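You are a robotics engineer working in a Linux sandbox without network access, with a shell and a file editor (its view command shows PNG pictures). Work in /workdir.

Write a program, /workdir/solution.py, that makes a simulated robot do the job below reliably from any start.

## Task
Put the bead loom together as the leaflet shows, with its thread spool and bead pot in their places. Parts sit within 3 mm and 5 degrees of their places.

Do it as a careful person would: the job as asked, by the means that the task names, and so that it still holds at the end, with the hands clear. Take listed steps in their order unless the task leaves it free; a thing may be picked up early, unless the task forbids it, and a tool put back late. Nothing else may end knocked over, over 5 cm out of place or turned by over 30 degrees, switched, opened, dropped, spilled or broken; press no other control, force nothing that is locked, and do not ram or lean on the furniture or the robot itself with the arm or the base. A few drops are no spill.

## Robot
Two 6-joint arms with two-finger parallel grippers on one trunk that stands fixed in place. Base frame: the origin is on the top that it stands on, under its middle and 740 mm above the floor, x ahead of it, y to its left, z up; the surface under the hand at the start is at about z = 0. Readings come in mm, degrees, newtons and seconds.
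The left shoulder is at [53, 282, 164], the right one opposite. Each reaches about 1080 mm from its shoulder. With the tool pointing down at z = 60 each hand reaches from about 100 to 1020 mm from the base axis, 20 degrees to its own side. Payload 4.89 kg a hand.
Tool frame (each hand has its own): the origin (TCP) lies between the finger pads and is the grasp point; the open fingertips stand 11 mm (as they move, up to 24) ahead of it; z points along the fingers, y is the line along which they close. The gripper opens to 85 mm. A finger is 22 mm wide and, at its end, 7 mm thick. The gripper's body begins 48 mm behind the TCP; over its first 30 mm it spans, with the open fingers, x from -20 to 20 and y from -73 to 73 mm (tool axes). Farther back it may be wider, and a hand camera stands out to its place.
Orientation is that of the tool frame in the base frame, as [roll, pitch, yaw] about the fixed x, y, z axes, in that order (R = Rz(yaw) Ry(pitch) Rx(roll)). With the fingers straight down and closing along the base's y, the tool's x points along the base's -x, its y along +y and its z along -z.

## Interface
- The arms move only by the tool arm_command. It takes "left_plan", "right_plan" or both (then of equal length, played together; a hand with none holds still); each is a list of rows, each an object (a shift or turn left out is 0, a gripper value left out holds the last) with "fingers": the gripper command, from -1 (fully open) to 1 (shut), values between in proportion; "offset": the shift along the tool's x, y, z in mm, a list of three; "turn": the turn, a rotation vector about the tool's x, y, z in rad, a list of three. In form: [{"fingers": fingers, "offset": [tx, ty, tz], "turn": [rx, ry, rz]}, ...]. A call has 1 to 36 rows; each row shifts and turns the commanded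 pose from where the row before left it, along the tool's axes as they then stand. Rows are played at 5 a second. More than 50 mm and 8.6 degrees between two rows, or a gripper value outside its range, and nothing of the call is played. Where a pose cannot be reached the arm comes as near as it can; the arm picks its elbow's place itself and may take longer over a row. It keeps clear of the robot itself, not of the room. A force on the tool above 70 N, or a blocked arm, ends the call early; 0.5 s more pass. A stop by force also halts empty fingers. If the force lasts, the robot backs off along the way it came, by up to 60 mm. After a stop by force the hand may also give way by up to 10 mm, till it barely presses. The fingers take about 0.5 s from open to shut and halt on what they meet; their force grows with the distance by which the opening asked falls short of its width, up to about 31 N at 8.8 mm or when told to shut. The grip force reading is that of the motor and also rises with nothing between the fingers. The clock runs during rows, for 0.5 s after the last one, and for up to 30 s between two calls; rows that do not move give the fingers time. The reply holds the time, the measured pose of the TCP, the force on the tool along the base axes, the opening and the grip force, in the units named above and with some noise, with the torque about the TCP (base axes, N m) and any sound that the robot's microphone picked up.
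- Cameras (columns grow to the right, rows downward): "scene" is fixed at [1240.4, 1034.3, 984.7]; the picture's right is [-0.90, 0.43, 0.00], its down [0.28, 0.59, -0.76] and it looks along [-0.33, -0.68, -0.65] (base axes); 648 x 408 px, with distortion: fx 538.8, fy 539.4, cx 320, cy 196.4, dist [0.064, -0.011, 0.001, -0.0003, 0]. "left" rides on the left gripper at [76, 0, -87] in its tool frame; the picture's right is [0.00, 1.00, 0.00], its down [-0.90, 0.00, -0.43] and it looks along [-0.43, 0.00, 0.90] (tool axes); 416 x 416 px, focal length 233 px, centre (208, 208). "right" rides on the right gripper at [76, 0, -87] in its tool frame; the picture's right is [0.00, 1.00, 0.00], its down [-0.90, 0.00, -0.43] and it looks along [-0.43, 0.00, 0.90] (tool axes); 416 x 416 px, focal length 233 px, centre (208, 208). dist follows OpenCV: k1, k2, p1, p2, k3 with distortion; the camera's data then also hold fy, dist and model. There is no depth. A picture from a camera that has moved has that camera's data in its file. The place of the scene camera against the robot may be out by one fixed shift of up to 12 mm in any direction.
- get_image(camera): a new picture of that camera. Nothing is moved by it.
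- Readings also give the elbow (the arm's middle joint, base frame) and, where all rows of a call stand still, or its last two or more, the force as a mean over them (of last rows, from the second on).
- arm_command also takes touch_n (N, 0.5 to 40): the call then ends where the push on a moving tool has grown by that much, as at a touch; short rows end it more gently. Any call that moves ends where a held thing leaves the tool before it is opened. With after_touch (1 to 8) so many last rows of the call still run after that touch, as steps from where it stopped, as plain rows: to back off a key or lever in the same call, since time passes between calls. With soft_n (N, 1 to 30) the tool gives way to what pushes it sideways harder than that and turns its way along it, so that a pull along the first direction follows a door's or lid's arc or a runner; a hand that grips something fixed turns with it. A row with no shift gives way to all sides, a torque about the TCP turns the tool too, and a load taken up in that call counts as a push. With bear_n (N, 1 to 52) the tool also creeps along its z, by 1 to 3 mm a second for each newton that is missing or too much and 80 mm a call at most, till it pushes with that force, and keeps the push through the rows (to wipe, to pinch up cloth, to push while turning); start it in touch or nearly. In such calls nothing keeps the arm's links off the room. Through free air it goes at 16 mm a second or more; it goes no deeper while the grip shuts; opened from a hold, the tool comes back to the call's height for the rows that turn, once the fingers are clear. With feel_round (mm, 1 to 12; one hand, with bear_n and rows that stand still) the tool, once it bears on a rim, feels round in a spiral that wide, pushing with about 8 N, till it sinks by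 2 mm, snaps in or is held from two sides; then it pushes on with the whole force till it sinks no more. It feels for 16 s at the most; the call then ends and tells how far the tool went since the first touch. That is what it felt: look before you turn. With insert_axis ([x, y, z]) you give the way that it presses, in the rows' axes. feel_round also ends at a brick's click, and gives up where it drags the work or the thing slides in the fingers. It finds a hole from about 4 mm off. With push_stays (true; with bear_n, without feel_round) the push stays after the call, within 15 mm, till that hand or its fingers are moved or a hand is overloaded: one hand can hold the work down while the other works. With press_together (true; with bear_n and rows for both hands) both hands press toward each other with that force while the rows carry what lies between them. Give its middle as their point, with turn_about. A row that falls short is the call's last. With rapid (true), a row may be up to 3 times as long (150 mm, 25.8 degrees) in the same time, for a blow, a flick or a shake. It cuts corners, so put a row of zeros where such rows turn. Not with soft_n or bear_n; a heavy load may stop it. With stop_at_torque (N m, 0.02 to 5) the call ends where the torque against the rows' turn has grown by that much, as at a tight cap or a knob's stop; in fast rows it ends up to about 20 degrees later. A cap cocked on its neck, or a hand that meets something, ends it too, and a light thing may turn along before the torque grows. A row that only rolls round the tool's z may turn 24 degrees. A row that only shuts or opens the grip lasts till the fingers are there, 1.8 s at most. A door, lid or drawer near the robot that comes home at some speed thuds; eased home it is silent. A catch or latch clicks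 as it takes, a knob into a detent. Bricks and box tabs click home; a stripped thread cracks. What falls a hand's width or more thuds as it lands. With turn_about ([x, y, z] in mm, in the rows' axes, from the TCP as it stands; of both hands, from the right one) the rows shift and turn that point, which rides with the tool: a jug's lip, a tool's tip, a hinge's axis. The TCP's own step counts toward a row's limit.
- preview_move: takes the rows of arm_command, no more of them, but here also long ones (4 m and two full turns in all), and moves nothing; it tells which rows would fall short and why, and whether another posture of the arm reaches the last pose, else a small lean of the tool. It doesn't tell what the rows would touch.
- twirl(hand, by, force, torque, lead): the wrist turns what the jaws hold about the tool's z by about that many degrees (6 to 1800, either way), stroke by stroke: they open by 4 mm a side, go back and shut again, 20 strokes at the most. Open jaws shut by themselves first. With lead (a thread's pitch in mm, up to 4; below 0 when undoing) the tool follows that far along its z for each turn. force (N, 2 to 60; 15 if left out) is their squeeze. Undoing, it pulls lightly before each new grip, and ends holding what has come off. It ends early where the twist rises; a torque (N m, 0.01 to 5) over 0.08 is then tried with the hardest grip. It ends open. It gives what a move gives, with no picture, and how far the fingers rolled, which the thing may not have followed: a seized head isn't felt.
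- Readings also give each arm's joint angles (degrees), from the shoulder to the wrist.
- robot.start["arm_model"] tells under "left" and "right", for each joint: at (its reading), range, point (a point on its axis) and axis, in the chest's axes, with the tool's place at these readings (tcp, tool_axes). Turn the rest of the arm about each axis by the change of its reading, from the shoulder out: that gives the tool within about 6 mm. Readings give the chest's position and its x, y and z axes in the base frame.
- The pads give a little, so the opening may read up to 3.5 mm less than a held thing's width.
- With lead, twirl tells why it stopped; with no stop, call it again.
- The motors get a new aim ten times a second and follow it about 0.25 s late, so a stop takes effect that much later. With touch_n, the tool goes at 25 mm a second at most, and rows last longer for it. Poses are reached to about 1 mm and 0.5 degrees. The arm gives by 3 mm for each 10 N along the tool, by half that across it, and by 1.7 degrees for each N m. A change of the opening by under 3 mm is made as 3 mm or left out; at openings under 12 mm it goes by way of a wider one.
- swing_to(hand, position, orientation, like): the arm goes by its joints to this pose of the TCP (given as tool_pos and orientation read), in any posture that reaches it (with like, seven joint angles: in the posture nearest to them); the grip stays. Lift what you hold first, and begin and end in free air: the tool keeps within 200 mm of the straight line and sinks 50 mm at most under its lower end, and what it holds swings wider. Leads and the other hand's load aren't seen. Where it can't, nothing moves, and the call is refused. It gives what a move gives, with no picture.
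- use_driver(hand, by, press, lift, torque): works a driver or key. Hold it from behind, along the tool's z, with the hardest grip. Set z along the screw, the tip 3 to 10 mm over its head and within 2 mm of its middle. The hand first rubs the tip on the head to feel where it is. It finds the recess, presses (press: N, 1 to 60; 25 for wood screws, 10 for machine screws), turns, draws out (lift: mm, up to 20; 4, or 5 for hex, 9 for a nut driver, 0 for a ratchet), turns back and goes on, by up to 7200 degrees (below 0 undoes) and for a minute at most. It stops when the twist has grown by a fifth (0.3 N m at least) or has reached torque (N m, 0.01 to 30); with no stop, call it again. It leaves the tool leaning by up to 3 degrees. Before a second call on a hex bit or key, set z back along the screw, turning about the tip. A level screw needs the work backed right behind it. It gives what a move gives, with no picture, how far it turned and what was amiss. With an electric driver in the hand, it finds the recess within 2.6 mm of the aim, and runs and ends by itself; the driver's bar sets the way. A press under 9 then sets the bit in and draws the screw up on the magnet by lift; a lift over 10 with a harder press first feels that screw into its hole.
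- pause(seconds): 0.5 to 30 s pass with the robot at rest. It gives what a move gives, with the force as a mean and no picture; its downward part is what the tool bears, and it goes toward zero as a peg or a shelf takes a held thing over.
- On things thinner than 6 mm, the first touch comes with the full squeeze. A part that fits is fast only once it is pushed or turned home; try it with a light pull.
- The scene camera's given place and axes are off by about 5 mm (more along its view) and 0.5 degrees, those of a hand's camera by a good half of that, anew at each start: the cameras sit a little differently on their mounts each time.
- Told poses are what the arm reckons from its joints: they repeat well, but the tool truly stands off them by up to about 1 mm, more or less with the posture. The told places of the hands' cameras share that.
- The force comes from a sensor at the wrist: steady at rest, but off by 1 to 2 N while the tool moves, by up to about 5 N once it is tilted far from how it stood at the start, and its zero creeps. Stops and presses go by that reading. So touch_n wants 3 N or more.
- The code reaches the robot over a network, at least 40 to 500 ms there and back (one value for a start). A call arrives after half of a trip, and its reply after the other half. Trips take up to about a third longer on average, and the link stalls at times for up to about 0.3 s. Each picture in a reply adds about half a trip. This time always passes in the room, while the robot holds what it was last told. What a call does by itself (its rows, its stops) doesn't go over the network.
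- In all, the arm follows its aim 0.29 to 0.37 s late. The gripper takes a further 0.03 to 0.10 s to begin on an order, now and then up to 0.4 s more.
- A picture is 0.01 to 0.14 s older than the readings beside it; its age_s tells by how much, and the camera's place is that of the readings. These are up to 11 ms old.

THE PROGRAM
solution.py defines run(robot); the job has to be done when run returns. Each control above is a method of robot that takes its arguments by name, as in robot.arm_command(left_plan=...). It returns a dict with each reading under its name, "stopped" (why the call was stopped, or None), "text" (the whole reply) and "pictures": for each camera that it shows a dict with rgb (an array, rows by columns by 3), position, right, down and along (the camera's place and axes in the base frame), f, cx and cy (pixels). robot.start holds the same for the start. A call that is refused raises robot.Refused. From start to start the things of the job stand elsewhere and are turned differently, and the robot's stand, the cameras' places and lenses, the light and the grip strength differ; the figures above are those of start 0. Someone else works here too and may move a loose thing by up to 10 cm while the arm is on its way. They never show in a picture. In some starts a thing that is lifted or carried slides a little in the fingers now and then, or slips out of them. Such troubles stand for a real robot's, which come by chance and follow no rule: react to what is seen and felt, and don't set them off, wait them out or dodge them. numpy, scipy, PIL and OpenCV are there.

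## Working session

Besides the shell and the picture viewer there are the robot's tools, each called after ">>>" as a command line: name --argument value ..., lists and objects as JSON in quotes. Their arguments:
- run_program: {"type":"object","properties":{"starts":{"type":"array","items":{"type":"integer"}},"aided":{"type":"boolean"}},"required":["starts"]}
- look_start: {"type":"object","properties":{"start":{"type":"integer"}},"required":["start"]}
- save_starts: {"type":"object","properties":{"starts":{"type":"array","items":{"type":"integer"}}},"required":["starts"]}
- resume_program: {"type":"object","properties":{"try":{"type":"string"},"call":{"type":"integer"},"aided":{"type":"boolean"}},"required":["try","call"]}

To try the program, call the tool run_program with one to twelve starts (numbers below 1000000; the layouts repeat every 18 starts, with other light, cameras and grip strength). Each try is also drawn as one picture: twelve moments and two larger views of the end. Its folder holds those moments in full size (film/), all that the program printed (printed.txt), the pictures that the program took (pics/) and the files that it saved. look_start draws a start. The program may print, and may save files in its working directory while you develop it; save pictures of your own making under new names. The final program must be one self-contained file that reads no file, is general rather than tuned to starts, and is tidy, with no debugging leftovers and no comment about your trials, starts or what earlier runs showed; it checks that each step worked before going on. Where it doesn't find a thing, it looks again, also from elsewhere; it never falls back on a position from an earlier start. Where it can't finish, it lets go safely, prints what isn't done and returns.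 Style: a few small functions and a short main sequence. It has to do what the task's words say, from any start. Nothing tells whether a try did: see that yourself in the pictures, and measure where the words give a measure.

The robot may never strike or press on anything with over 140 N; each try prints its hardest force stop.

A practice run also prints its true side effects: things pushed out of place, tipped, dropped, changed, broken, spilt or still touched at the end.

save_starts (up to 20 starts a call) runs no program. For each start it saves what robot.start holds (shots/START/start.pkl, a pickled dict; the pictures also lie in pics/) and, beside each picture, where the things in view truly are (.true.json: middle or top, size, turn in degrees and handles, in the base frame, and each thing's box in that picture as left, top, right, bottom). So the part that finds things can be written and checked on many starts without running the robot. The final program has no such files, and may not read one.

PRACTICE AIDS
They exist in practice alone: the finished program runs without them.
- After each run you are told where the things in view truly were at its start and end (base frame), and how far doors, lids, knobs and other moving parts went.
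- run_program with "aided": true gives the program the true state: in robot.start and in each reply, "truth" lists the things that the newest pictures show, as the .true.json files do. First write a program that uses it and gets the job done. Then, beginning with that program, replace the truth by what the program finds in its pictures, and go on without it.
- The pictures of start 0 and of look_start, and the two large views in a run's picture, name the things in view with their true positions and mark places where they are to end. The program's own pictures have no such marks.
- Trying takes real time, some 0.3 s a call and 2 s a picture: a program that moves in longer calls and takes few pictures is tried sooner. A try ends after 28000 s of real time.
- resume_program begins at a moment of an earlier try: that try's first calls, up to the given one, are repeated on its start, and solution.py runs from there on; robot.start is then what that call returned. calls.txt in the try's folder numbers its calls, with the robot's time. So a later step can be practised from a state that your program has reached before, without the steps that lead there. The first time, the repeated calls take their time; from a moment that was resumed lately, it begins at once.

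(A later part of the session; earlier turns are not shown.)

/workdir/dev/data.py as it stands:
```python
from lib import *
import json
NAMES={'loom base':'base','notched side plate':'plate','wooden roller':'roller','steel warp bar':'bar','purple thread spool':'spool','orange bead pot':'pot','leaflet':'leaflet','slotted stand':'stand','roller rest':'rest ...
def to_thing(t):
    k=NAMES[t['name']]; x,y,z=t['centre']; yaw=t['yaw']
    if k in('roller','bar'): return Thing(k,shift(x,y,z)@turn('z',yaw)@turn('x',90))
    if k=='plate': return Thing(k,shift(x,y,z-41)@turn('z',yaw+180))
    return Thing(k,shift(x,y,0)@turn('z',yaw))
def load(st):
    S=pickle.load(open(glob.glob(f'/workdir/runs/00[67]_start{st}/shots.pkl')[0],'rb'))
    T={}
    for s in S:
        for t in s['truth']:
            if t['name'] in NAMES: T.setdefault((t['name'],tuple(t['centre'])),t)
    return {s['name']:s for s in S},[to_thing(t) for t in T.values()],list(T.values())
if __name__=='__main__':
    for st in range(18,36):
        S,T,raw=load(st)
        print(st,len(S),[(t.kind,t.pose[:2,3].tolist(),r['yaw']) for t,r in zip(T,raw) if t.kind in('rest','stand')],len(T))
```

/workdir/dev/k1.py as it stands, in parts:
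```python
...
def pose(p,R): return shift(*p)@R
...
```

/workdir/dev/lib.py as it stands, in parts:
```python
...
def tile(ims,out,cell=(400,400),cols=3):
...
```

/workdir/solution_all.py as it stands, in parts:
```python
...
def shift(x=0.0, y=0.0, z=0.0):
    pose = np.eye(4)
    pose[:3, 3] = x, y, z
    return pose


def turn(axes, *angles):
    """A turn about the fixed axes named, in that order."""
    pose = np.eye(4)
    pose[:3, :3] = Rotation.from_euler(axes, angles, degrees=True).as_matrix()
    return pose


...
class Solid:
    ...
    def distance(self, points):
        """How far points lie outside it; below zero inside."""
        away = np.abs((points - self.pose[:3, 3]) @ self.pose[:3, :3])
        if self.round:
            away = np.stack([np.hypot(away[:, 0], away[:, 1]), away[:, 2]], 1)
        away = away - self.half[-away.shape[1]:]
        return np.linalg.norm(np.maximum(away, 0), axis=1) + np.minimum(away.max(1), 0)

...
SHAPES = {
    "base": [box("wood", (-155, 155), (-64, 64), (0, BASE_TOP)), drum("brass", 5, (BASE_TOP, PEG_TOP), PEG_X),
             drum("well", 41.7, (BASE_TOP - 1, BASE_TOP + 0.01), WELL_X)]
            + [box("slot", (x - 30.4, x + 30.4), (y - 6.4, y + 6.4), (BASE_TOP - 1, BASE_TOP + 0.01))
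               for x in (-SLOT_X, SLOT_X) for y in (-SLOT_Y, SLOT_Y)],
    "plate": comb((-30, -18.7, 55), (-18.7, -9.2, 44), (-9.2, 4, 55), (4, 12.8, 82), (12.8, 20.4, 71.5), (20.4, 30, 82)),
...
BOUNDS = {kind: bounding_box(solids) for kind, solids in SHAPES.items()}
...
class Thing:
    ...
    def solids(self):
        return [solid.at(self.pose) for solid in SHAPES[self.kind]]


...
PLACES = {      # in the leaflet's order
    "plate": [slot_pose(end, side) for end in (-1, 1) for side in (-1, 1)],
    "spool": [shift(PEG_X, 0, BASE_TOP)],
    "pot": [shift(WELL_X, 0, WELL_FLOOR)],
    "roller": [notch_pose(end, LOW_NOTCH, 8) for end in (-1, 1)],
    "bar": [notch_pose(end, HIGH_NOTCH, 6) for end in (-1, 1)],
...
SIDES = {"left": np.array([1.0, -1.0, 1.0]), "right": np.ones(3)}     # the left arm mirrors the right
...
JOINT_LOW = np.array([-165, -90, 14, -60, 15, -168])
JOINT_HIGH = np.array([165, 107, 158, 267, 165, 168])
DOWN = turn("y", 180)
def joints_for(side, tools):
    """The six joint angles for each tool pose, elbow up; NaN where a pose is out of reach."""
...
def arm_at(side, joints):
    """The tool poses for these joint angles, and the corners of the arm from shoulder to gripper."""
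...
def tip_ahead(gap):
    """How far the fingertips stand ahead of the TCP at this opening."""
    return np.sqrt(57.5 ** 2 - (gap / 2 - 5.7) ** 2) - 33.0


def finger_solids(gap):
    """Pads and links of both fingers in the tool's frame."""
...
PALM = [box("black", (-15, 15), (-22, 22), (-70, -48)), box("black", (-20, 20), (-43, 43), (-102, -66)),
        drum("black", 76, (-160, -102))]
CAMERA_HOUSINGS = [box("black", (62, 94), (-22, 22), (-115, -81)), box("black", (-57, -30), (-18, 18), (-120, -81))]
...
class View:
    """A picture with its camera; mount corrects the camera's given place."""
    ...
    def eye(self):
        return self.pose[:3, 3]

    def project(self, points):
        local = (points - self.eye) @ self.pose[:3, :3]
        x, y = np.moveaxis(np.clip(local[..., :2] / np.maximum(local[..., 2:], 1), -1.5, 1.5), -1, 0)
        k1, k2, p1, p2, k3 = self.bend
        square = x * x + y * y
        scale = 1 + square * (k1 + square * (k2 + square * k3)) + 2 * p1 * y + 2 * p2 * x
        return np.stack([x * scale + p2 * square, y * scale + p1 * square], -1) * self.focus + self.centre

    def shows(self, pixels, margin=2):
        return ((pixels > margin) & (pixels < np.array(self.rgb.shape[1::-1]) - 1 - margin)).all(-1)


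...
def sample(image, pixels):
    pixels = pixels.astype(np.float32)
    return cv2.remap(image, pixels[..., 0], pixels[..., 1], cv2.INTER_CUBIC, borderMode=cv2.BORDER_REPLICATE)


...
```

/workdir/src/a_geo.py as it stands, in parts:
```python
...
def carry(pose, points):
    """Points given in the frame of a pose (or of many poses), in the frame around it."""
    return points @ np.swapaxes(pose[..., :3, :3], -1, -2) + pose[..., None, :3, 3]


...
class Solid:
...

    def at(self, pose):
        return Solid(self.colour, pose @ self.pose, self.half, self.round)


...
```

View /workdir/v/a.png

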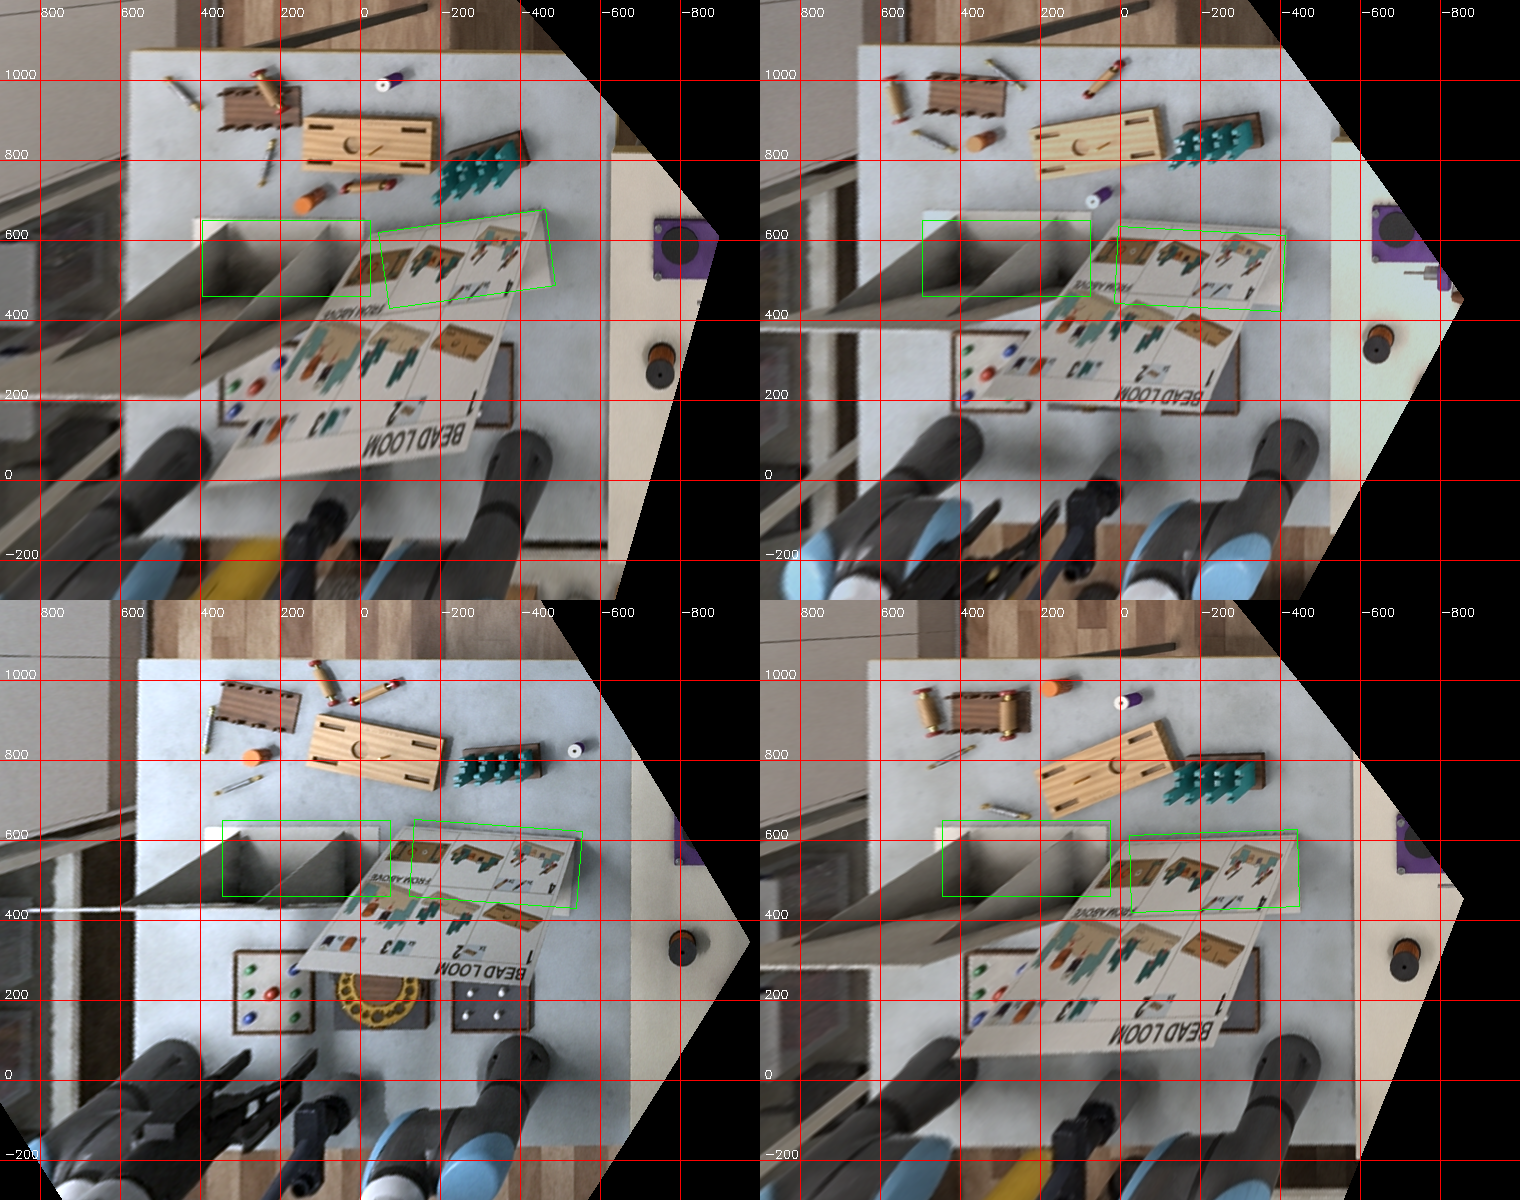

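```bash
cd /workdir/dev && cat > /tmp/q.py <<'E'
import sys; sys.path.insert(0,'/workdir/dev')
from data import *
np.set_printoptions(precision=1,suppress=True,linewidth=170)
def down(yaw=0,tilt=0,az=0): return turn('z',az)@turn('y',-tilt)@turn('z',yaw-az)@DOWN
lf=Thing('leaflet',shift(537,-260,0)@turn('z',106))
for z in (165,160,150):
    q=joints_for('right',shift(1023,-60,z)@down(0,48,18)); c=arm_at('right',q)[1]
    for k in range(4):
        P=np.linspace(c[k],c[k+1],100); d=lf.solids()[0].distance(P)
        print(z,k,'min',d.min().round(1),'at',(d.argmin()/99*np.linalg.norm(c[k+1]-c[k])).round(),P[d.argmin()])
ims=[]
for st in (23,24):
  S,T,raw=load(st)
  for n in ('lf0right','lf1right','ov0right'):
    ims.append(S[n]['pic']['rgb'][:,:,::-1].copy())
    v=View(S[n]['pic']); print(st,n,v.eye)
tile(ims,'/workdir/v/a.png',(416,416),3)
E
python3 /tmp/q.py
```

```text
165 0 min 88.5 at 425.0 [ 411.  -204.7  337.5]
165 1 min 88.5 at 0.0 [ 411.  -204.7  337.5]
165 2 min 56.6 at 75.0 [ 512.  -327.4  321.3]
165 3 min 270.3 at 0.0 [ 817.1 -275.2  252.8]
160 0 min 86.7 at 425.0 [ 411.7 -204.6  335.9]
160 1 min 86.7 at 0.0 [ 411.7 -204.6  335.9]
160 2 min 54.5 at 75.0 [ 512.6 -327.2  319. ]
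160 3 min 267.8 at 0.0 [ 817.1 -275.2  247.8]
150 0 min 82.9 at 425.0 [ 413.3 -204.3  332.3]
150 1 min 82.9 at 0.0 [ 413.3 -204.3  332.3]
150 2 min 50.1 at 75.0 [ 513.8 -327.   314.2]
150 3 min 262.9 at 0.0 [ 817.1 -275.2  237.8]
23 lf0right [ 424.4 -259.9  516.7]
23 lf1right [ 639.6 -260.2  463.7]
23 ov0right [ 724.9 -480.   337.2]
24 lf0right [ 423.4 -260.5  517.2]
24 lf1right [ 638.7 -260.5  464.2]
24 ov0right [ 723.3 -481.1  337.2]
```

View /workdir/v/a.png

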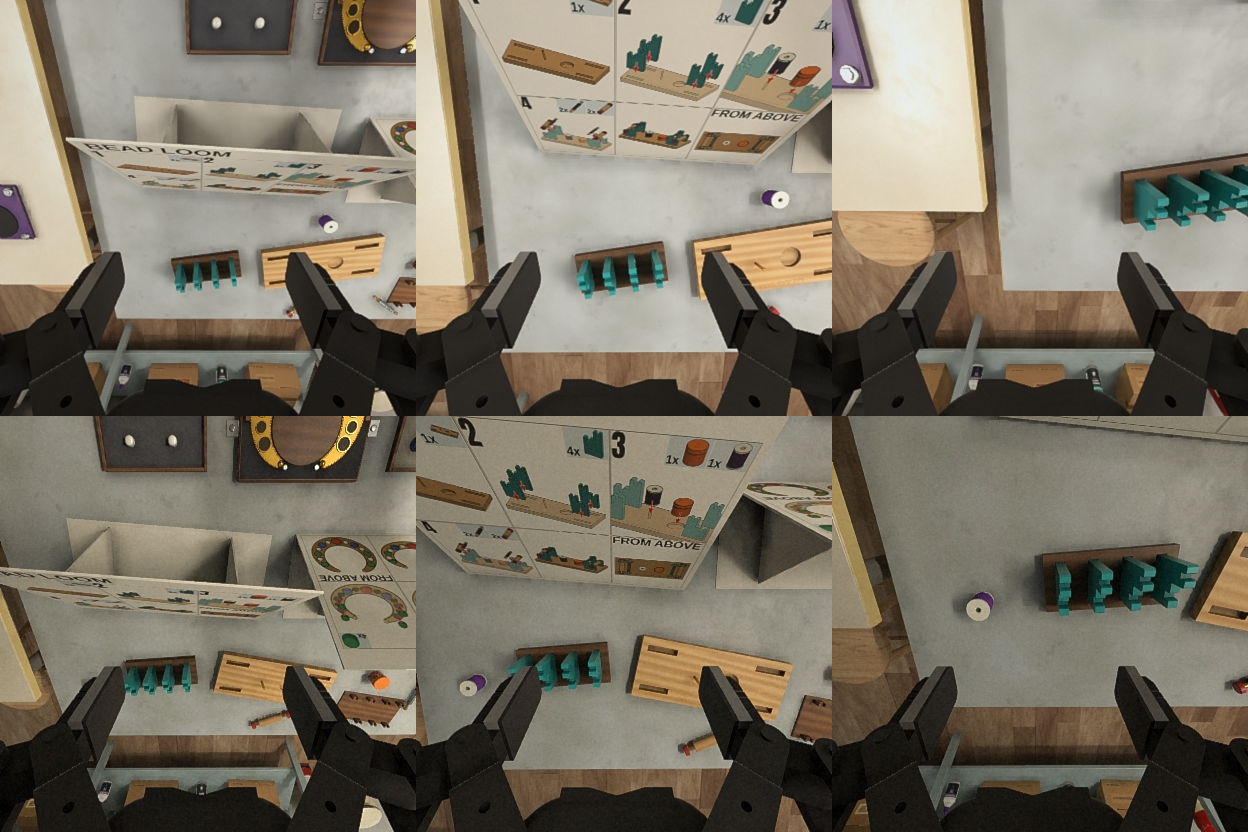

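```bash
cd /workdir && python3 - <<'E'
p='/workdir/src/a_geo.py'; s=open(p).read()
s=s.replace('''    def at(self, pose):
        return Solid''','''    def balls(self):
        """Balls that fill it: their centres, with the radius as a fourth column."""
        radius = self.half.min()
        ticks = [np.linspace(-free, free, int(np.ceil(free / radius - 0.1)) + 1) for free in self.half - radius]
        centres = carry(self.pose, np.stack(np.meshgrid(*ticks), -1).reshape(-1, 3))
        return np.c_[centres, np.full(len(centres), radius)]

    def at(self, pose):
        return Solid''')
open(p,'w').write(s)
E
cat > src/e_plan.py <<'E'


# ---------------------------------------------------------------- keeping clear

LINKS = ((8, 56, 60), (4, 60, 60), (16, 62, 45), (4, 43, 43), (2, 43, 43), (4, 43, 43), (2, 43, 43), (4, 43, 43))
BALL_LINK, BALL_SHARE, BALL_RADIUS = map(np.array, zip(*[
    (link, share, first + share * (last - first))
    for link, (count, first, last) in enumerate(LINKS) for share in np.linspace(0, 1, count)]))
BODY_BALLS = np.vstack([solid.balls() for solid in PALM + CAMERA_HOUSINGS])
TIGHT = np.array([0.8, 8.0, 10.0])       # the least clearance for the fingers, the hand's body and the arm
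ROOMY = np.array([5.0, 22.0, 35.0])
IN_TRANSIT = np.array([25.0, 25.0, 30.0])


@lru_cache(None)
def finger_balls(gap):
    """The corners of the fingertips, then balls that fill the fingers."""
    tips = [(x, side * (gap / 2 + y), tip_ahead(gap), 0) for x in (-11, 0, 11) for y in (0, 7) for side in (-1, 1)]
    return np.vstack([tips] + [solid.balls() for solid in finger_solids(gap)])


def distances(points, things, far):
    """How far points lie from the table and from these things; what is farther than far is not told apart."""
    flat = points.reshape(-1, 3)
    found = flat[:, 2].copy()
    for thing in things:
        bounds = BOUNDS[thing.kind].at(thing.pose)
        across = bounds.pose[:3, 1]
        near = np.flatnonzero(np.abs(flat @ across - bounds.pose[:3, 3] @ across) < bounds.half[1] + far)
        near = near[bounds.distance(flat[near]) < np.minimum(found[near], far)]
        for solid in thing.solids() if len(near) else ():
            found[near] = np.minimum(found[near], solid.distance(flat[near]))
    return found.reshape(points.shape[:-1])


def ball_clearance(poses, balls, things):
    return (distances(carry(poses, balls[:, :3]), things, 26 + balls[:, 3].max()) - balls[:, 3]).min(-1)


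def arm_clearance(side, joints, things):
    corners = arm_at(side, joints)[1]
    first, last = corners[..., BALL_LINK, :], corners[..., BALL_LINK + 1, :]
    return (distances(first + BALL_SHARE[:, None] * (last - first), things, 100) - BALL_RADIUS).min(-1)


def clearances(side, joints, balls, things):
    """The room left round these balls (the fingers and what they hold), the hand's body and the arm."""
    tools = arm_at(side, joints)[0]
    return np.stack([ball_clearance(tools, balls, things), ball_clearance(tools, BODY_BALLS, things),
                     arm_clearance(side, joints, things)], -1)


def crowding(room_left, which):
    """What it costs to come this near to things with the fingers (0), the hand's body (1) or the arm (2)."""
    lack = np.maximum(ROOMY[which] - room_left, 0) / (ROOMY - TIGHT)[which]
    return np.where(lack > 1, np.inf, 3 * lack ** 2)


def joint_line(start, end):
    return np.linspace(start, end, int(np.abs(end - start)[:5].max() / 1.2 + abs(end - start)[5] / 8) + 2)


def find_route(side, start, end, balls, things):
    """Joint angles to pass through from start to end without touching anything, or None."""
    needs = np.minimum(IN_TRANSIT, clearances(side, np.array([start, end]), balls, things) - 2)

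    def is_free(a, b, need):
        line = joint_line(a, b)
        return (arm_clearance(side, line, things) > need[2]).all() and (clearances(side, line, balls, things) > need).all()

    if is_free(start, end, needs.min(0)):
        return [end]
    chance = np.random.default_rng(0)
    exits = [[], []]
    for attempt in range(150):
        for which, joints in enumerate((start, end)):
            rise = np.array([0, -1, 0, -1, 0, 0]) * (4 + 4 * (attempt % 8))
            via = joints + rise + chance.normal(size=6) * [4, 3, 10, 12, 8, 0] * min(attempt // 8, 6) / 3
            if (via < JOINT_LOW).any() or (via > JOINT_HIGH).any() or not is_free(joints, via, needs[which]):
                continue
            exits[which].append(via)
            for other in exits[1 - which][::-1][:4]:
                if is_free(via, other, IN_TRANSIT):
                    return [via, other][::1 - 2 * which] + [end]
    return None


# ---------------------------------------------------------------- choosing grips

BACK_OFF = 55.0
RISE = {"plate": 35.0, "spool": 45.0, "pot": 30.0, "roller": 40.0, "bar": 40.0}


@dataclass
class Grip:
    tool: np.ndarray       # the tool's pose in the part's frame
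    width: float
    opening: float
    cost: float


def grip_at(frame, pad, width, opening, cost):
    """A grip with the tool turned as frame is, and the fingertips this far past frame's origin."""
    return Grip(frame @ shift(0, 0, pad - tip_ahead(width)), width, opening, cost)


def plate_grips():
    grips = []
    for flip, tilt in product((0, 180), range(-90, 91, 10)):
        lean = turn("y", tilt) @ turn("z", flip) @ DOWN
        for x, z, cost in ((8, 48, 0), (0, 42, 0.2), (15, 55, 0.3), (0, 34, 0.5), (16, 63, 1), (-14, 36, 1)):
            grips += [grip_at(shift(x, 0, z) @ lean, 11, 12, opening, cost + extra)
                      for opening, extra in ((26, 0), (20, 0.7))]
        for z, y in product((44, 28), (0, 4 * np.sign(tilt))):
            grips.append(grip_at(shift(0, y, z) @ turn("z", -90) @ lean, 9, 60, 74, 2.5))
    return grips


def rod_grips(diameter):
    grips = []
    for roll, along, depth in product(range(-40, 41, 10), (0, -14, 14), (3, 4, 5, 7, 10)):
        slant = np.radians(abs(roll))
        frame = shift(0, 0, along) @ turn("y", 90 + roll)
        pad = (depth - 11 * np.sin(slant)) / np.cos(slant)
        cost = 16 / depth ** 1.3 + abs(along) / 20 + 4 * slant ** 2
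        grips += [grip_at(frame, pad, diameter, diameter + spare, cost + extra) for spare, extra in ((14, 0), (7, 1))]
    return grips


def drum_grips(diameter, heights):
    return [grip_at(shift(0, 0, z) @ turn("y", tilt) @ DOWN, 10, diameter, diameter + spare, cost + extra)
            for (z, cost), tilt, (spare, extra) in product(heights, range(-60, 61, 10), ((16, 0), (8, 1)))]


def usable(kind, grips):
    """The grips in which nothing but the pads touches the part."""
    def room_left(grip):
        balls = np.vstack([finger_balls(grip.opening), BODY_BALLS])
        return min((solid.distance(carry(grip.tool, balls[:, :3])) - balls[:, 3]).min() for solid in SHAPES[kind])

    return [grip for grip in grips if room_left(grip) > 2.5]


def spins(step):
    return [turn("z", angle) for angle in np.arange(0, 360, step)]


GRIPS = {kind: usable(kind, grips) for kind, grips in {
    "plate": plate_grips(), "roller": rod_grips(22), "bar": rod_grips(12),
    "spool": drum_grips(32, ((22, 0), (30, 0.5))), "pot": drum_grips(40, ((26, 0), (31, 0.5)))}.items()}
ROD_SYMMETRIES = np.array([spin @ turn("x", flip) for spin in spins(5) for flip in (0, 180)])
SYMMETRIES = {"plate": np.eye(4)[None], "roller": ROD_SYMMETRIES, "bar": ROD_SYMMETRIES,
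              "spool": np.array(spins(15)), "pot": np.array(spins(15))}


@dataclass
class Transfer:
    """How one arm moves a part: the grip, and the part's pose where it is taken and where it is set down."""
    side: str
    grip: Grip
    source: np.ndarray
    target: np.ndarray
    cost: float


class GripCosts:
    """What each grip costs at one pose of a part, for each way that the part can be turned into itself."""

    def __init__(self, side, kind, pose, things):
        self.side, self.things, self.grips = side, things, GRIPS[kind]
        self.poses = pose @ SYMMETRIES[kind]
        tools = self.poses[None] @ np.array([grip.tool for grip in self.grips])[:, None]
        self.stations = np.stack([tools, tools @ shift(0, 0, -BACK_OFF), shift(0, 0, RISE[kind]) @ tools], 2)
        tilt = np.degrees(np.arccos(np.clip(-tools[..., 2, 2], -1, 1)))
        lowest = np.array([carry(row, finger_balls(grip.opening)[:12, :3])[..., 2].min(1)
                           for row, grip in zip(tools, self.grips)])
        likely = (tilt < 75) & (lowest > TIGHT[0])
        self.joints = np.full(tilt.shape + (3, 6), np.nan)
        self.joints[likely] = joints_for(side, self.stations[likely])
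        stretch = np.maximum(30 - self.joints[..., 2].min(-1), 0) / 16
        self.costs = np.where(np.isfinite(stretch), (tilt / 28) ** 2 + stretch ** 2, np.inf)
        self.known = np.isinf(self.costs)

    def work_out(self, totals):
        """Adds the cost of crowding for the most promising grips that still lack it."""
        batch = np.argsort(np.where(self.known, np.inf, totals), None)[:min(200, (~self.known).sum())]
        grip, way = np.unravel_index(batch, totals.shape)
        costs = crowding(arm_clearance(self.side, self.joints[grip, way], self.things).min(1), 2)
        costs += crowding(ball_clearance(self.stations[grip, way], BODY_BALLS, self.things).min(1), 1)
        openings = np.array([self.grips[index].opening for index in grip])
        for opening in set(openings[np.isfinite(costs)]):
            at = np.isfinite(costs) & (openings == opening)
            stations = self.stations[grip[at], way[at]]
            costs[at] += crowding(ball_clearance(stations, finger_balls(opening), self.things).min(1), 0)
        self.costs[grip, way] += costs
        self.known[grip, way] = True


def join(source, target, limit=np.inf):
    """The cheapest transfer that one grip allows between two poses, or None."""
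    own = np.array([grip.cost for grip in source.grips])
    while True:
        floors = own + source.costs.min(1) + target.costs.min(1)
        best = floors.argmin()
        if not floors[best] < limit:
            return None
        first, second = source.costs[best].argmin(), target.costs[best].argmin()
        if not source.known[best, first]:
            source.work_out(source.costs + (own + target.costs.min(1))[:, None])
        elif not target.known[best, second]:
            target.work_out(target.costs + (own + source.costs.min(1))[:, None])
        else:
            return Transfer(source.side, source.grips[best], source.poses[first], target.poses[second], floors[best])


def plan_transfer(part, targets, things, limit=np.inf):
    """The cheapest way for either arm to take a part to one of the targets, or None."""
    others = [thing for thing in things if thing is not part]
    best = None
    for side in SIDES:
        source = GripCosts(side, part.kind, part.pose, others)
        for target in targets if np.isfinite(source.costs).any() else ():
            best = join(source, GripCosts(side, part.kind, target, others), best.cost if best else limit) or best
    return best
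E
cat > dev/f1.py <<'E'
import sys,time; sys.path.insert(0,'/workdir/dev')
from data import *
np.set_printoptions(precision=1,suppress=True,linewidth=170)
def tilt(T): return np.degrees(np.arccos(-T[2,2]))
keep=sys.argv[1]
for st in map(int,sys.argv[2:]):
    S,T,raw=load(st)
    T=[t for t in T if t.kind!='leaflet' or ('L' if t.pose[1,3]>0 else 'R') in keep]
    base=[t for t in T if t.kind=='base'][0]
    out=[];t0=time.time()
    for kind,places in PLACES.items():
        parts=[t for t in T if t.kind==kind]; places=[base.pose@p for p in places]
        while places:
            best=None
            for p in parts:
                tr=plan_transfer(p,places,T,best[0].cost if best else np.inf)
                if tr: best=(tr,p)
            if not best:
                def one(pose,p):
                    o=[t for t in T if t is not p]
                    for s in SIDES:
                        g=GripCosts(s,kind,pose,o)
                        if join(g,g): return '+'
                    return '-'
                out.append(f'{kind}:NONE'+''.join(f'{one(p.pose,p)}({p.pose[0,3]:.0f},{p.pose[1,3]:.0f})' for p in parts)+'>'+''.join(f'{one(p,parts[0])}({p[0,3]:.0f},{p[1,3]:.0f})' for p in places))
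                for p,pl in zip(parts,places): p.pose=pl
                break
            tr,p=best
            a,b=tr.source@tr.grip.tool,tr.target@tr.grip.tool
            if tr.cost>3+3*(kind=='bar') or tr.grip.width==60: out.append(f'{kind[:3]}{tr.side[0]}{tr.cost:.0f}({tilt(a):.0f},{tilt(b):.0f}{"E" if tr.grip.width==60 else ""})')
            i=np.argmin([np.linalg.norm(q[:3,3]-tr.target[:3,3]) for q in places])
            p.pose=places.pop(i); parts.remove(p)
    print(st,f'{time.time()-t0:.0f}s',' '.join(out),flush=True)
E
cd dev; export OMP_NUM_THREADS=1 OPENBLAS_NUM_THREADS=1; (timeout 550 python3 f1.py none 18 19 20 21 22 23 24 25 26 > /tmp/o1 2>&1 & timeout 550 python3 f1.py none 27 28 29 30 31 32 33 34 35 > /tmp/o2 2>&1; wait); cat /tmp/o1 /tmp/o2
```

```text
18 6s plate:NONE+(826,-401)+(812,-357)+(799,-313)+(785,-269)>+(883,-162)+(799,-160)+(887,62)+(803,64) roller:NONE+(971,188)>+(841,-175)
19 3s plate:NONE+(857,-290)+(866,-245)+(874,-200)+(883,-154)>+(734,161)+(818,158)+(726,-62)+(810,-65) roll8(20,0)
20 3s plate:NONE+(778,-358)+(796,-316)+(814,-274)+(831,-231)>+(922,-97)+(838,-104)+(902,126)+(818,119) roll9(33,30)
21 4s plate:NONE+(980,-391)+(955,-353)+(929,-315)+(903,-277)>+(885,-159)+(801,-159)+(885,65)+(801,65) rolr6(22,28)
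22 3s plate:NONE+(934,-385)+(920,-341)+(906,-297)+(892,-254)>+(833,97)+(917,97)+(833,-127)+(917,-127)
23 3s plate:NONE+(857,-327)+(850,-282)+(843,-236)+(835,-191)>+(887,-54)+(804,-69)+(848,167)+(765,152) roll5(22,21) barl7(20,20)
24 3s plate:NONE+(811,-447)+(807,-401)+(803,-355)+(800,-309)>+(854,-195)+(771,-179)+(897,25)+(814,41) rolr8(20,0) roller:NONE+(1001,51)>+(858,47)
25 3s plate:NONE+(962,-429)+(936,-392)+(909,-354)+(883,-316)>+(878,-202)+(794,-202)+(878,22)+(794,22) roll6(30,31)
26 2s plate:NONE+(903,-288)+(891,-244)+(879,-200)+(867,-155)>+(1011,6)+(1005,-78)+(787,22)+(781,-62) roll5(10,41)
27 3s plate:NONE+(852,-360)+(845,-314)+(838,-269)+(831,-224)>+(882,-95)+(798,-97)+(878,129)+(794,127) roll6(18,14)
28 3s plate:NONE+(881,-442)+(890,-397)+(898,-352)+(907,-307)>+(931,77)+(992,19)+(778,-87)+(839,-145) roll3(10,31)
29 6s plate:NONE+(961,-477)+(942,-436)+(922,-394)+(902,-353)>+(876,-195)+(793,-205)+(849,27)+(766,17) roll7(30,33) bar:NONE+(858,210)>+(833,-184)
30 3s plate:NONE+(889,-319)+(908,-277)+(928,-236)+(947,-194)>+(840,-45)+(756,-39)+(856,179)+(772,185)
31 3s plate:NONE+(817,-387)+(833,-343)+(849,-300)+(865,-257)>+(747,-139)+(744,-55)+(970,-131)+(967,-47) roll7(5,45)
32 2s plate:NONE+(924,-224)+(916,-178)+(909,-133)+(901,-87)>+(969,91)+(941,12)+(757,164)+(729,85)
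33 3s plate:NONE+(935,-425)+(921,-381)+(908,-337)+(894,-293)>+(889,38)+(949,-21)+(733,-123)+(793,-182) roll5(25,28)
34 3s plate:NONE+(784,-340)+(783,-294)+(782,-248)+(781,-203)>+(714,102)+(792,132)+(794,-108)+(872,-78)
35 3s plate:NONE+(831,-343)+(820,-299)+(809,-254)+(797,-210)>+(882,117)+(966,117)+(882,-107)+(966,-107) rolr4(21,21) barl9(28,25)
```

```bash
cd /workdir/dev && cat > /tmp/q.py <<'E'
import sys; sys.path.insert(0,'/workdir/dev')
from data import *
np.set_printoptions(precision=1,suppress=True,linewidth=170)
print({k:len(v) for k,v in GRIPS.items()},len(plate_grips()),len(finger_balls(26)),len(BODY_BALLS))
S,T,raw=load(22)
p=[t for t in T if t.kind=='plate'][3]
base=[t for t in T if t.kind=='base'][0]
o=[t for t in T if t is not p]
a=GripCosts('right','plate',p.pose,o);b=GripCosts('right','plate',base.pose@PLACES['plate'][2],o)
for g in (a,b):
    while not g.known.all(): g.work_out(g.costs)
    print(np.isfinite(g.costs).sum(), np.flatnonzero(np.isfinite(g.costs))[:30])
print(plan_transfer(p,[base.pose@q for q in PLACES['plate']],T))
E
python3 /tmp/q.py
```

```text
{'plate': 576, 'roller': 270, 'bar': 270, 'spool': 52, 'pot': 52} 608 192 20
66 [123 124 129 130 133 134 137 138 140 143 144 147 148 150 151 152 157 158 161 162 165 166 171 172 175 176 179 180 193 194]
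195 [ 64  65  68  69  72  73  80  81  82  83  84  85  86  87  88  89  90  91  96  97  98  99 100 101 102 103 104 105 106 107]
None
```

```bash
cd /workdir && python3 - <<'E'
p='/workdir/src/e_plan.py'; s=open(p).read()
s=s.replace('''        batch = np.argsort(np.where(self.known, np.inf, totals), None)[:min(200, (~self.known).sum())]
''','''        totals = np.where(self.known, np.inf, totals)
        batch = np.argsort(totals, None)[:min(200, np.isfinite(totals).sum())]
''')
open(p,'w').write(s)
E
cd dev; export OMP_NUM_THREADS=1 OPENBLAS_NUM_THREADS=1; for k in none L R LR; do echo == kept $k; (timeout 250 python3 f1.py $k 18 19 20 21 22 23 24 25 26 > /tmp/o1 2>&1 & timeout 250 python3 f1.py $k 27 28 29 30 31 32 33 34 35 > /tmp/o2 2>&1; wait); cat /tmp/o1 /tmp/o2; done
```

```text
== kept none
18 4s roll17(44,46)
19 3s roll8(20,0)
20 3s plar5(30,30E) roll9(33,30)
21 3s rolr6(22,28)
22 2s plar5(30,30E)
23 3s plar5(30,30E) roll5(22,21) barl7(20,20)
24 3s rolr8(20,0) roll11(22,14)
25 3s roll6(30,31)
26 2s plal4(40,40) roll5(10,41)
27 3s plar4(40,40) roll6(18,14)
28 2s plar3(30,30) roll3(10,31)
29 4s roll7(30,33) barl17(46,40)
30 2s plar4(40,40)
31 3s roll7(5,45)
32 2s plate:NONE+(909,-133)>+(757,164)
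33 3s roll5(25,28)
34 3s 
35 3s plar4(20,20E) plal4(20,20E) plal6(30,30E) rolr4(21,21) barl9(28,25)
== kept L
18 4s roller:NONE-(971,188)>+(845,77) bar:NONE+(790,210)>+(841,-144)
19 3s roll3(22,18) roller:NONE-(1028,185)>+(768,-78) barr10(30,33)
20 4s plar12(60,60) potr4(40,40) roller:NONE-(1016,76)>+(859,137) barl9(11,10) bar:NONE-(682,211)>+(878,-84)
21 6s roll3(10,0) rolr6(22,28) bar:NONE+(911,202)>+(843,-142)
22 4s plar7(30,30E) roller:NONE+(793,267)>+(875,-141) bar:NONE-(894,182)>+(875,-110)
23 4s plar9(50,50) roller:NONE-(984,34)>+(848,-75) bar:NONE-(991,285)>+(843,-45)
24 3s rolr8(20,0) roller:NONE+(1001,51)>+(858,47) barl11(11,18)
25 4s rolr5(10,0) roller:NONE-(975,31)>+(836,36) barr12(33,30)
26 4s plar5(40,40) pot:NONE+(825,375)>+(860,-25) rolr13(28,36) bar:NONE-(712,374)>+(991,-35)
27 4s plar4(40,40) rolr14(36,38) barl7(10,10) bar:NONE-(719,292)>+(840,-79)
28 5s plar3(30,30) potr3(30,30) rolr9(38,41) roller:NONE+(770,316)>+(971,58) barl8(20,21)
29 6s roll3(11,11) rolr13(40,54) bar:NONE-(858,210)>+(833,-184)
30 3s plar4(40,40) roller:NONE-(996,139)>+(797,-56) barl7(10,10)
31 3s roll4(5,5) rolr7(18,22) barl6(20,21) barr7(20,22)
32 5s plate:NONE+(916,-178)+(909,-133)>-(969,91)+(757,164) roll12(41,11) roller:NONE-(955,265)>+(968,47) barl9(10,22)
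33 5s rolr8(36,41) roll14(40,71) barl7(20,20)
34 5s pot:NONE-(995,122)>+(806,-22) roller:NONE+(930,236)>+(838,-106) bar:NONE-(689,266)>+(827,-77)
35 4s plar4(20,20E) plar4(40,40) plate:NONE+(809,-254)>-(966,117) roll11(22,14) bar:NONE+(948,344)>+(924,-90)
== kept R
18 6s plal5(30,30E) spool:NONE-(999,-105)>+(842,-85) roller:NONE+(971,188)>+(841,-175)
19 3s roll8(20,0)
20 3s plar5(20,20E) plar5(20,20) plate:NONE+(814,-274)>+(902,126) roll9(33,30)
21 4s plate:NONE+(980,-391)>+(885,65) roller:NONE+(997,-39)>+(843,-173)
22 3s plar3(20,20) plar3(10,10E) plate:NONE+(906,-297)>+(917,97) spool:NONE-(1023,-231)>+(875,21)
23 3s plar3(10,10E) plal10(40,40E) roll5(22,21) barl7(20,20)
24 3s plate:NONE+(800,-309)>+(897,25) roll8(25,20) roller:NONE-(979,-69)>+(858,47)
25 3s plar4(30,30) roll6(30,31)
26 3s plal6(40,40) plate:NONE+(879,-200)>+(1005,-78) roll5(10,41)
27 3s plate:NONE+(831,-224)>+(878,129) roll6(18,14)
28 3s plate:NONE+(898,-352)+(907,-307)>+(931,77)+(992,19) roll3(10,31)
29 4s spor5(30,30) roll7(30,33) barl20(46,57)
30 3s plate:NONE+(928,-236)>+(856,179)
31 3s plal5(40,40) roll7(5,45)
32 3s plal5(40,40) plate:NONE+(916,-178)>+(757,164) spool:NONE+(992,-375)>+(883,76)
33 3s plar4(30,30) roll5(25,28)
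34 2s 
35 3s plal4(20,20E) plal6(30,30E) plate:NONE+(820,-299)>-(966,-107) spool:NONE+(833,-430)>+(924,41) roll4(10,41) barl9(28,25)
== kept LR
18 5s plate:NONE+(785,-269)>+(887,62) spool:NONE-(999,-105)>+(842,-85) roller:NONE-(971,188)>+(845,77) bar:NONE+(790,210)>+(841,-144)
19 3s plate:NONE+(883,-154)>+(818,158) roll3(22,18) roller:NONE-(1028,185)>+(768,-78) bar:NONE-(915,81)>+(769,-47)
20 3s plar5(20,20E) plar5(20,20) plate:NONE+(814,-274)>+(902,126) pot:NONE+(746,256)>-(867,47) rolr3(20,22) roller:NONE-(1016,76)>+(859,137) barl9(11,10) bar:NONE-(682,211)>+(878,-84)
21 6s plate:NONE+(980,-391)>+(885,65) pot:NONE+(769,172)>+(843,-11) roll3(10,0) roller:NONE-(997,-39)>+(843,-173) bar:NONE+(911,202)>+(843,-142)
22 4s plar3(20,20) plar3(10,10E) plate:NONE+(906,-297)>-(917,97) spool:NONE-(1023,-231)>+(875,21) pot:NONE+(747,198)>+(875,-51) roller:NONE+(793,267)>+(875,-141) bar:NONE-(894,182)>+(875,-110)
23 3s plar3(10,10E) plate:NONE+(843,-236)>+(848,167) roller:NONE-(984,34)>+(848,-75) bar:NONE-(991,285)>+(843,-45)
24 3s plate:NONE+(800,-309)>+(897,25) pot:NONE+(824,201)>+(841,-42) roller:NONE-(979,-69)-(1001,51)>+(810,-201)+(858,47) barl11(11,18)
25 4s plar4(30,30) rolr5(10,0) roller:NONE-(975,31)>+(836,36) bar:NONE-(930,124)>+(836,-186)
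26 4s plate:NONE+(879,-200)+(867,-155)>-(1011,6)-(1005,-78) pot:NONE+(825,375)>+(860,-25) roller:NONE+(769,248)>-(1022,-37) bar:NONE-(712,374)>+(991,-35)
27 5s plate:NONE+(831,-224)>+(878,129) pot:NONE-(970,-24)>+(837,52) roller:NONE-(984,99)>+(840,-110) barl7(10,10) bar:NONE-(719,292)>+(840,-79)
28 5s plate:NONE+(898,-352)+(907,-307)>-(931,77)-(992,19) pot:NONE+(704,184)>+(860,-60) roll10(14,11) roller:NONE+(943,179)>-(971,58) barl8(20,21)
29 6s spor6(30,30) potr4(20,20) roll3(11,11) roller:NONE-(989,37)>+(836,-214) bar:NONE-(858,210)>+(833,-184)
30 3s plate:NONE+(928,-236)>+(856,179) roller:NONE-(996,139)>+(797,-56) barl7(10,10)
31 4s plar5(30,30) pot:NONE-(923,51)>+(893,-92) roll4(5,5) rolr18(25,44) barl6(20,21) bar:NONE+(820,201)>+(952,-90)
32 4s plate:NONE+(916,-178)+(909,-133)+(901,-87)>-(969,91)-(941,12)+(757,164) spool:NONE+(992,-375)>+(883,76) roll12(41,11) roller:NONE-(955,265)>-(968,47) barl9(10,22)
33 5s plar4(30,30) pot:NONE+(766,198)>+(816,-98) roll14(40,71) roller:NONE+(926,178)>+(753,-163) barl7(20,20)
34 5s plate:NONE+(782,-248)>+(792,132) spool:NONE-(961,-52)>+(780,46) pot:NONE-(995,122)>+(806,-22) roller:NONE+(930,236)>+(838,-106) bar:NONE-(689,266)>+(827,-77)
35 4s plate:NONE+(820,-299)+(809,-254)+(797,-210)>+(882,117)-(966,117)-(966,-107) spool:NONE+(833,-430)>-(924,41) pot:NONE+(733,-19)>-(924,-31) rolr5(10,18) roll11(22,14) bar:NONE+(948,344)>+(924,-90)
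```

```bash
cd /workdir/dev && cat > /tmp/q.py <<'E'
import sys; sys.path.insert(0,'/workdir/dev')
from data import *
ims=[]
for st in (23,24,27,31):
    S,T,raw=load(st)
    xs=np.arange(100,1150,2.);ys=np.arange(760,-860,-2.)
    X,Y=np.meshgrid(xs,ys,indexing='ij'); X=X[::-1]
    P=np.stack([X,Y,0*X],-1)
    out=np.zeros(X.shape+(3,),'u1')
    for n in ('lf0left','lf0right','ov0left','ov0right'):
        v=View(S[n]['pic'])
        px=v.project(P); ok=v.shows(px)&(px[...,1]<245)&((Y>0)==('left' in n))&((X>640) if 'ov' in n else True)
        out[ok]=np.clip(sample(v.rgb,px),0,255).astype('u1')[ok]
    im=out[:,:,::-1].copy()
    f=lambda x,y:(int((760-y)/2),int((1150-x)/2))
    cy=[t.pose[1,3] for t in T if t.kind=='leaflet' and t.pose[1,3]>0][0]
    for x in range(200,1200,200): cv2.putText(im,str(x),f(x,750),0,.4,(255,255,255));cv2.line(im,f(x,760),f(x,-860),(0,0,255),1)
    for y in (200,400,-600,-800): cv2.line(im,f(100,y+cy),f(1200,y+cy),(0,0,255),1); cv2.putText(im,str(y),f(1120,y+cy),0,.4,(255,255,255))
    ims.append(im)
tile(ims,'/workdir/v/a.png',(810,525),2)
E
python3 /tmp/q.py
```

```text
(no output)
```

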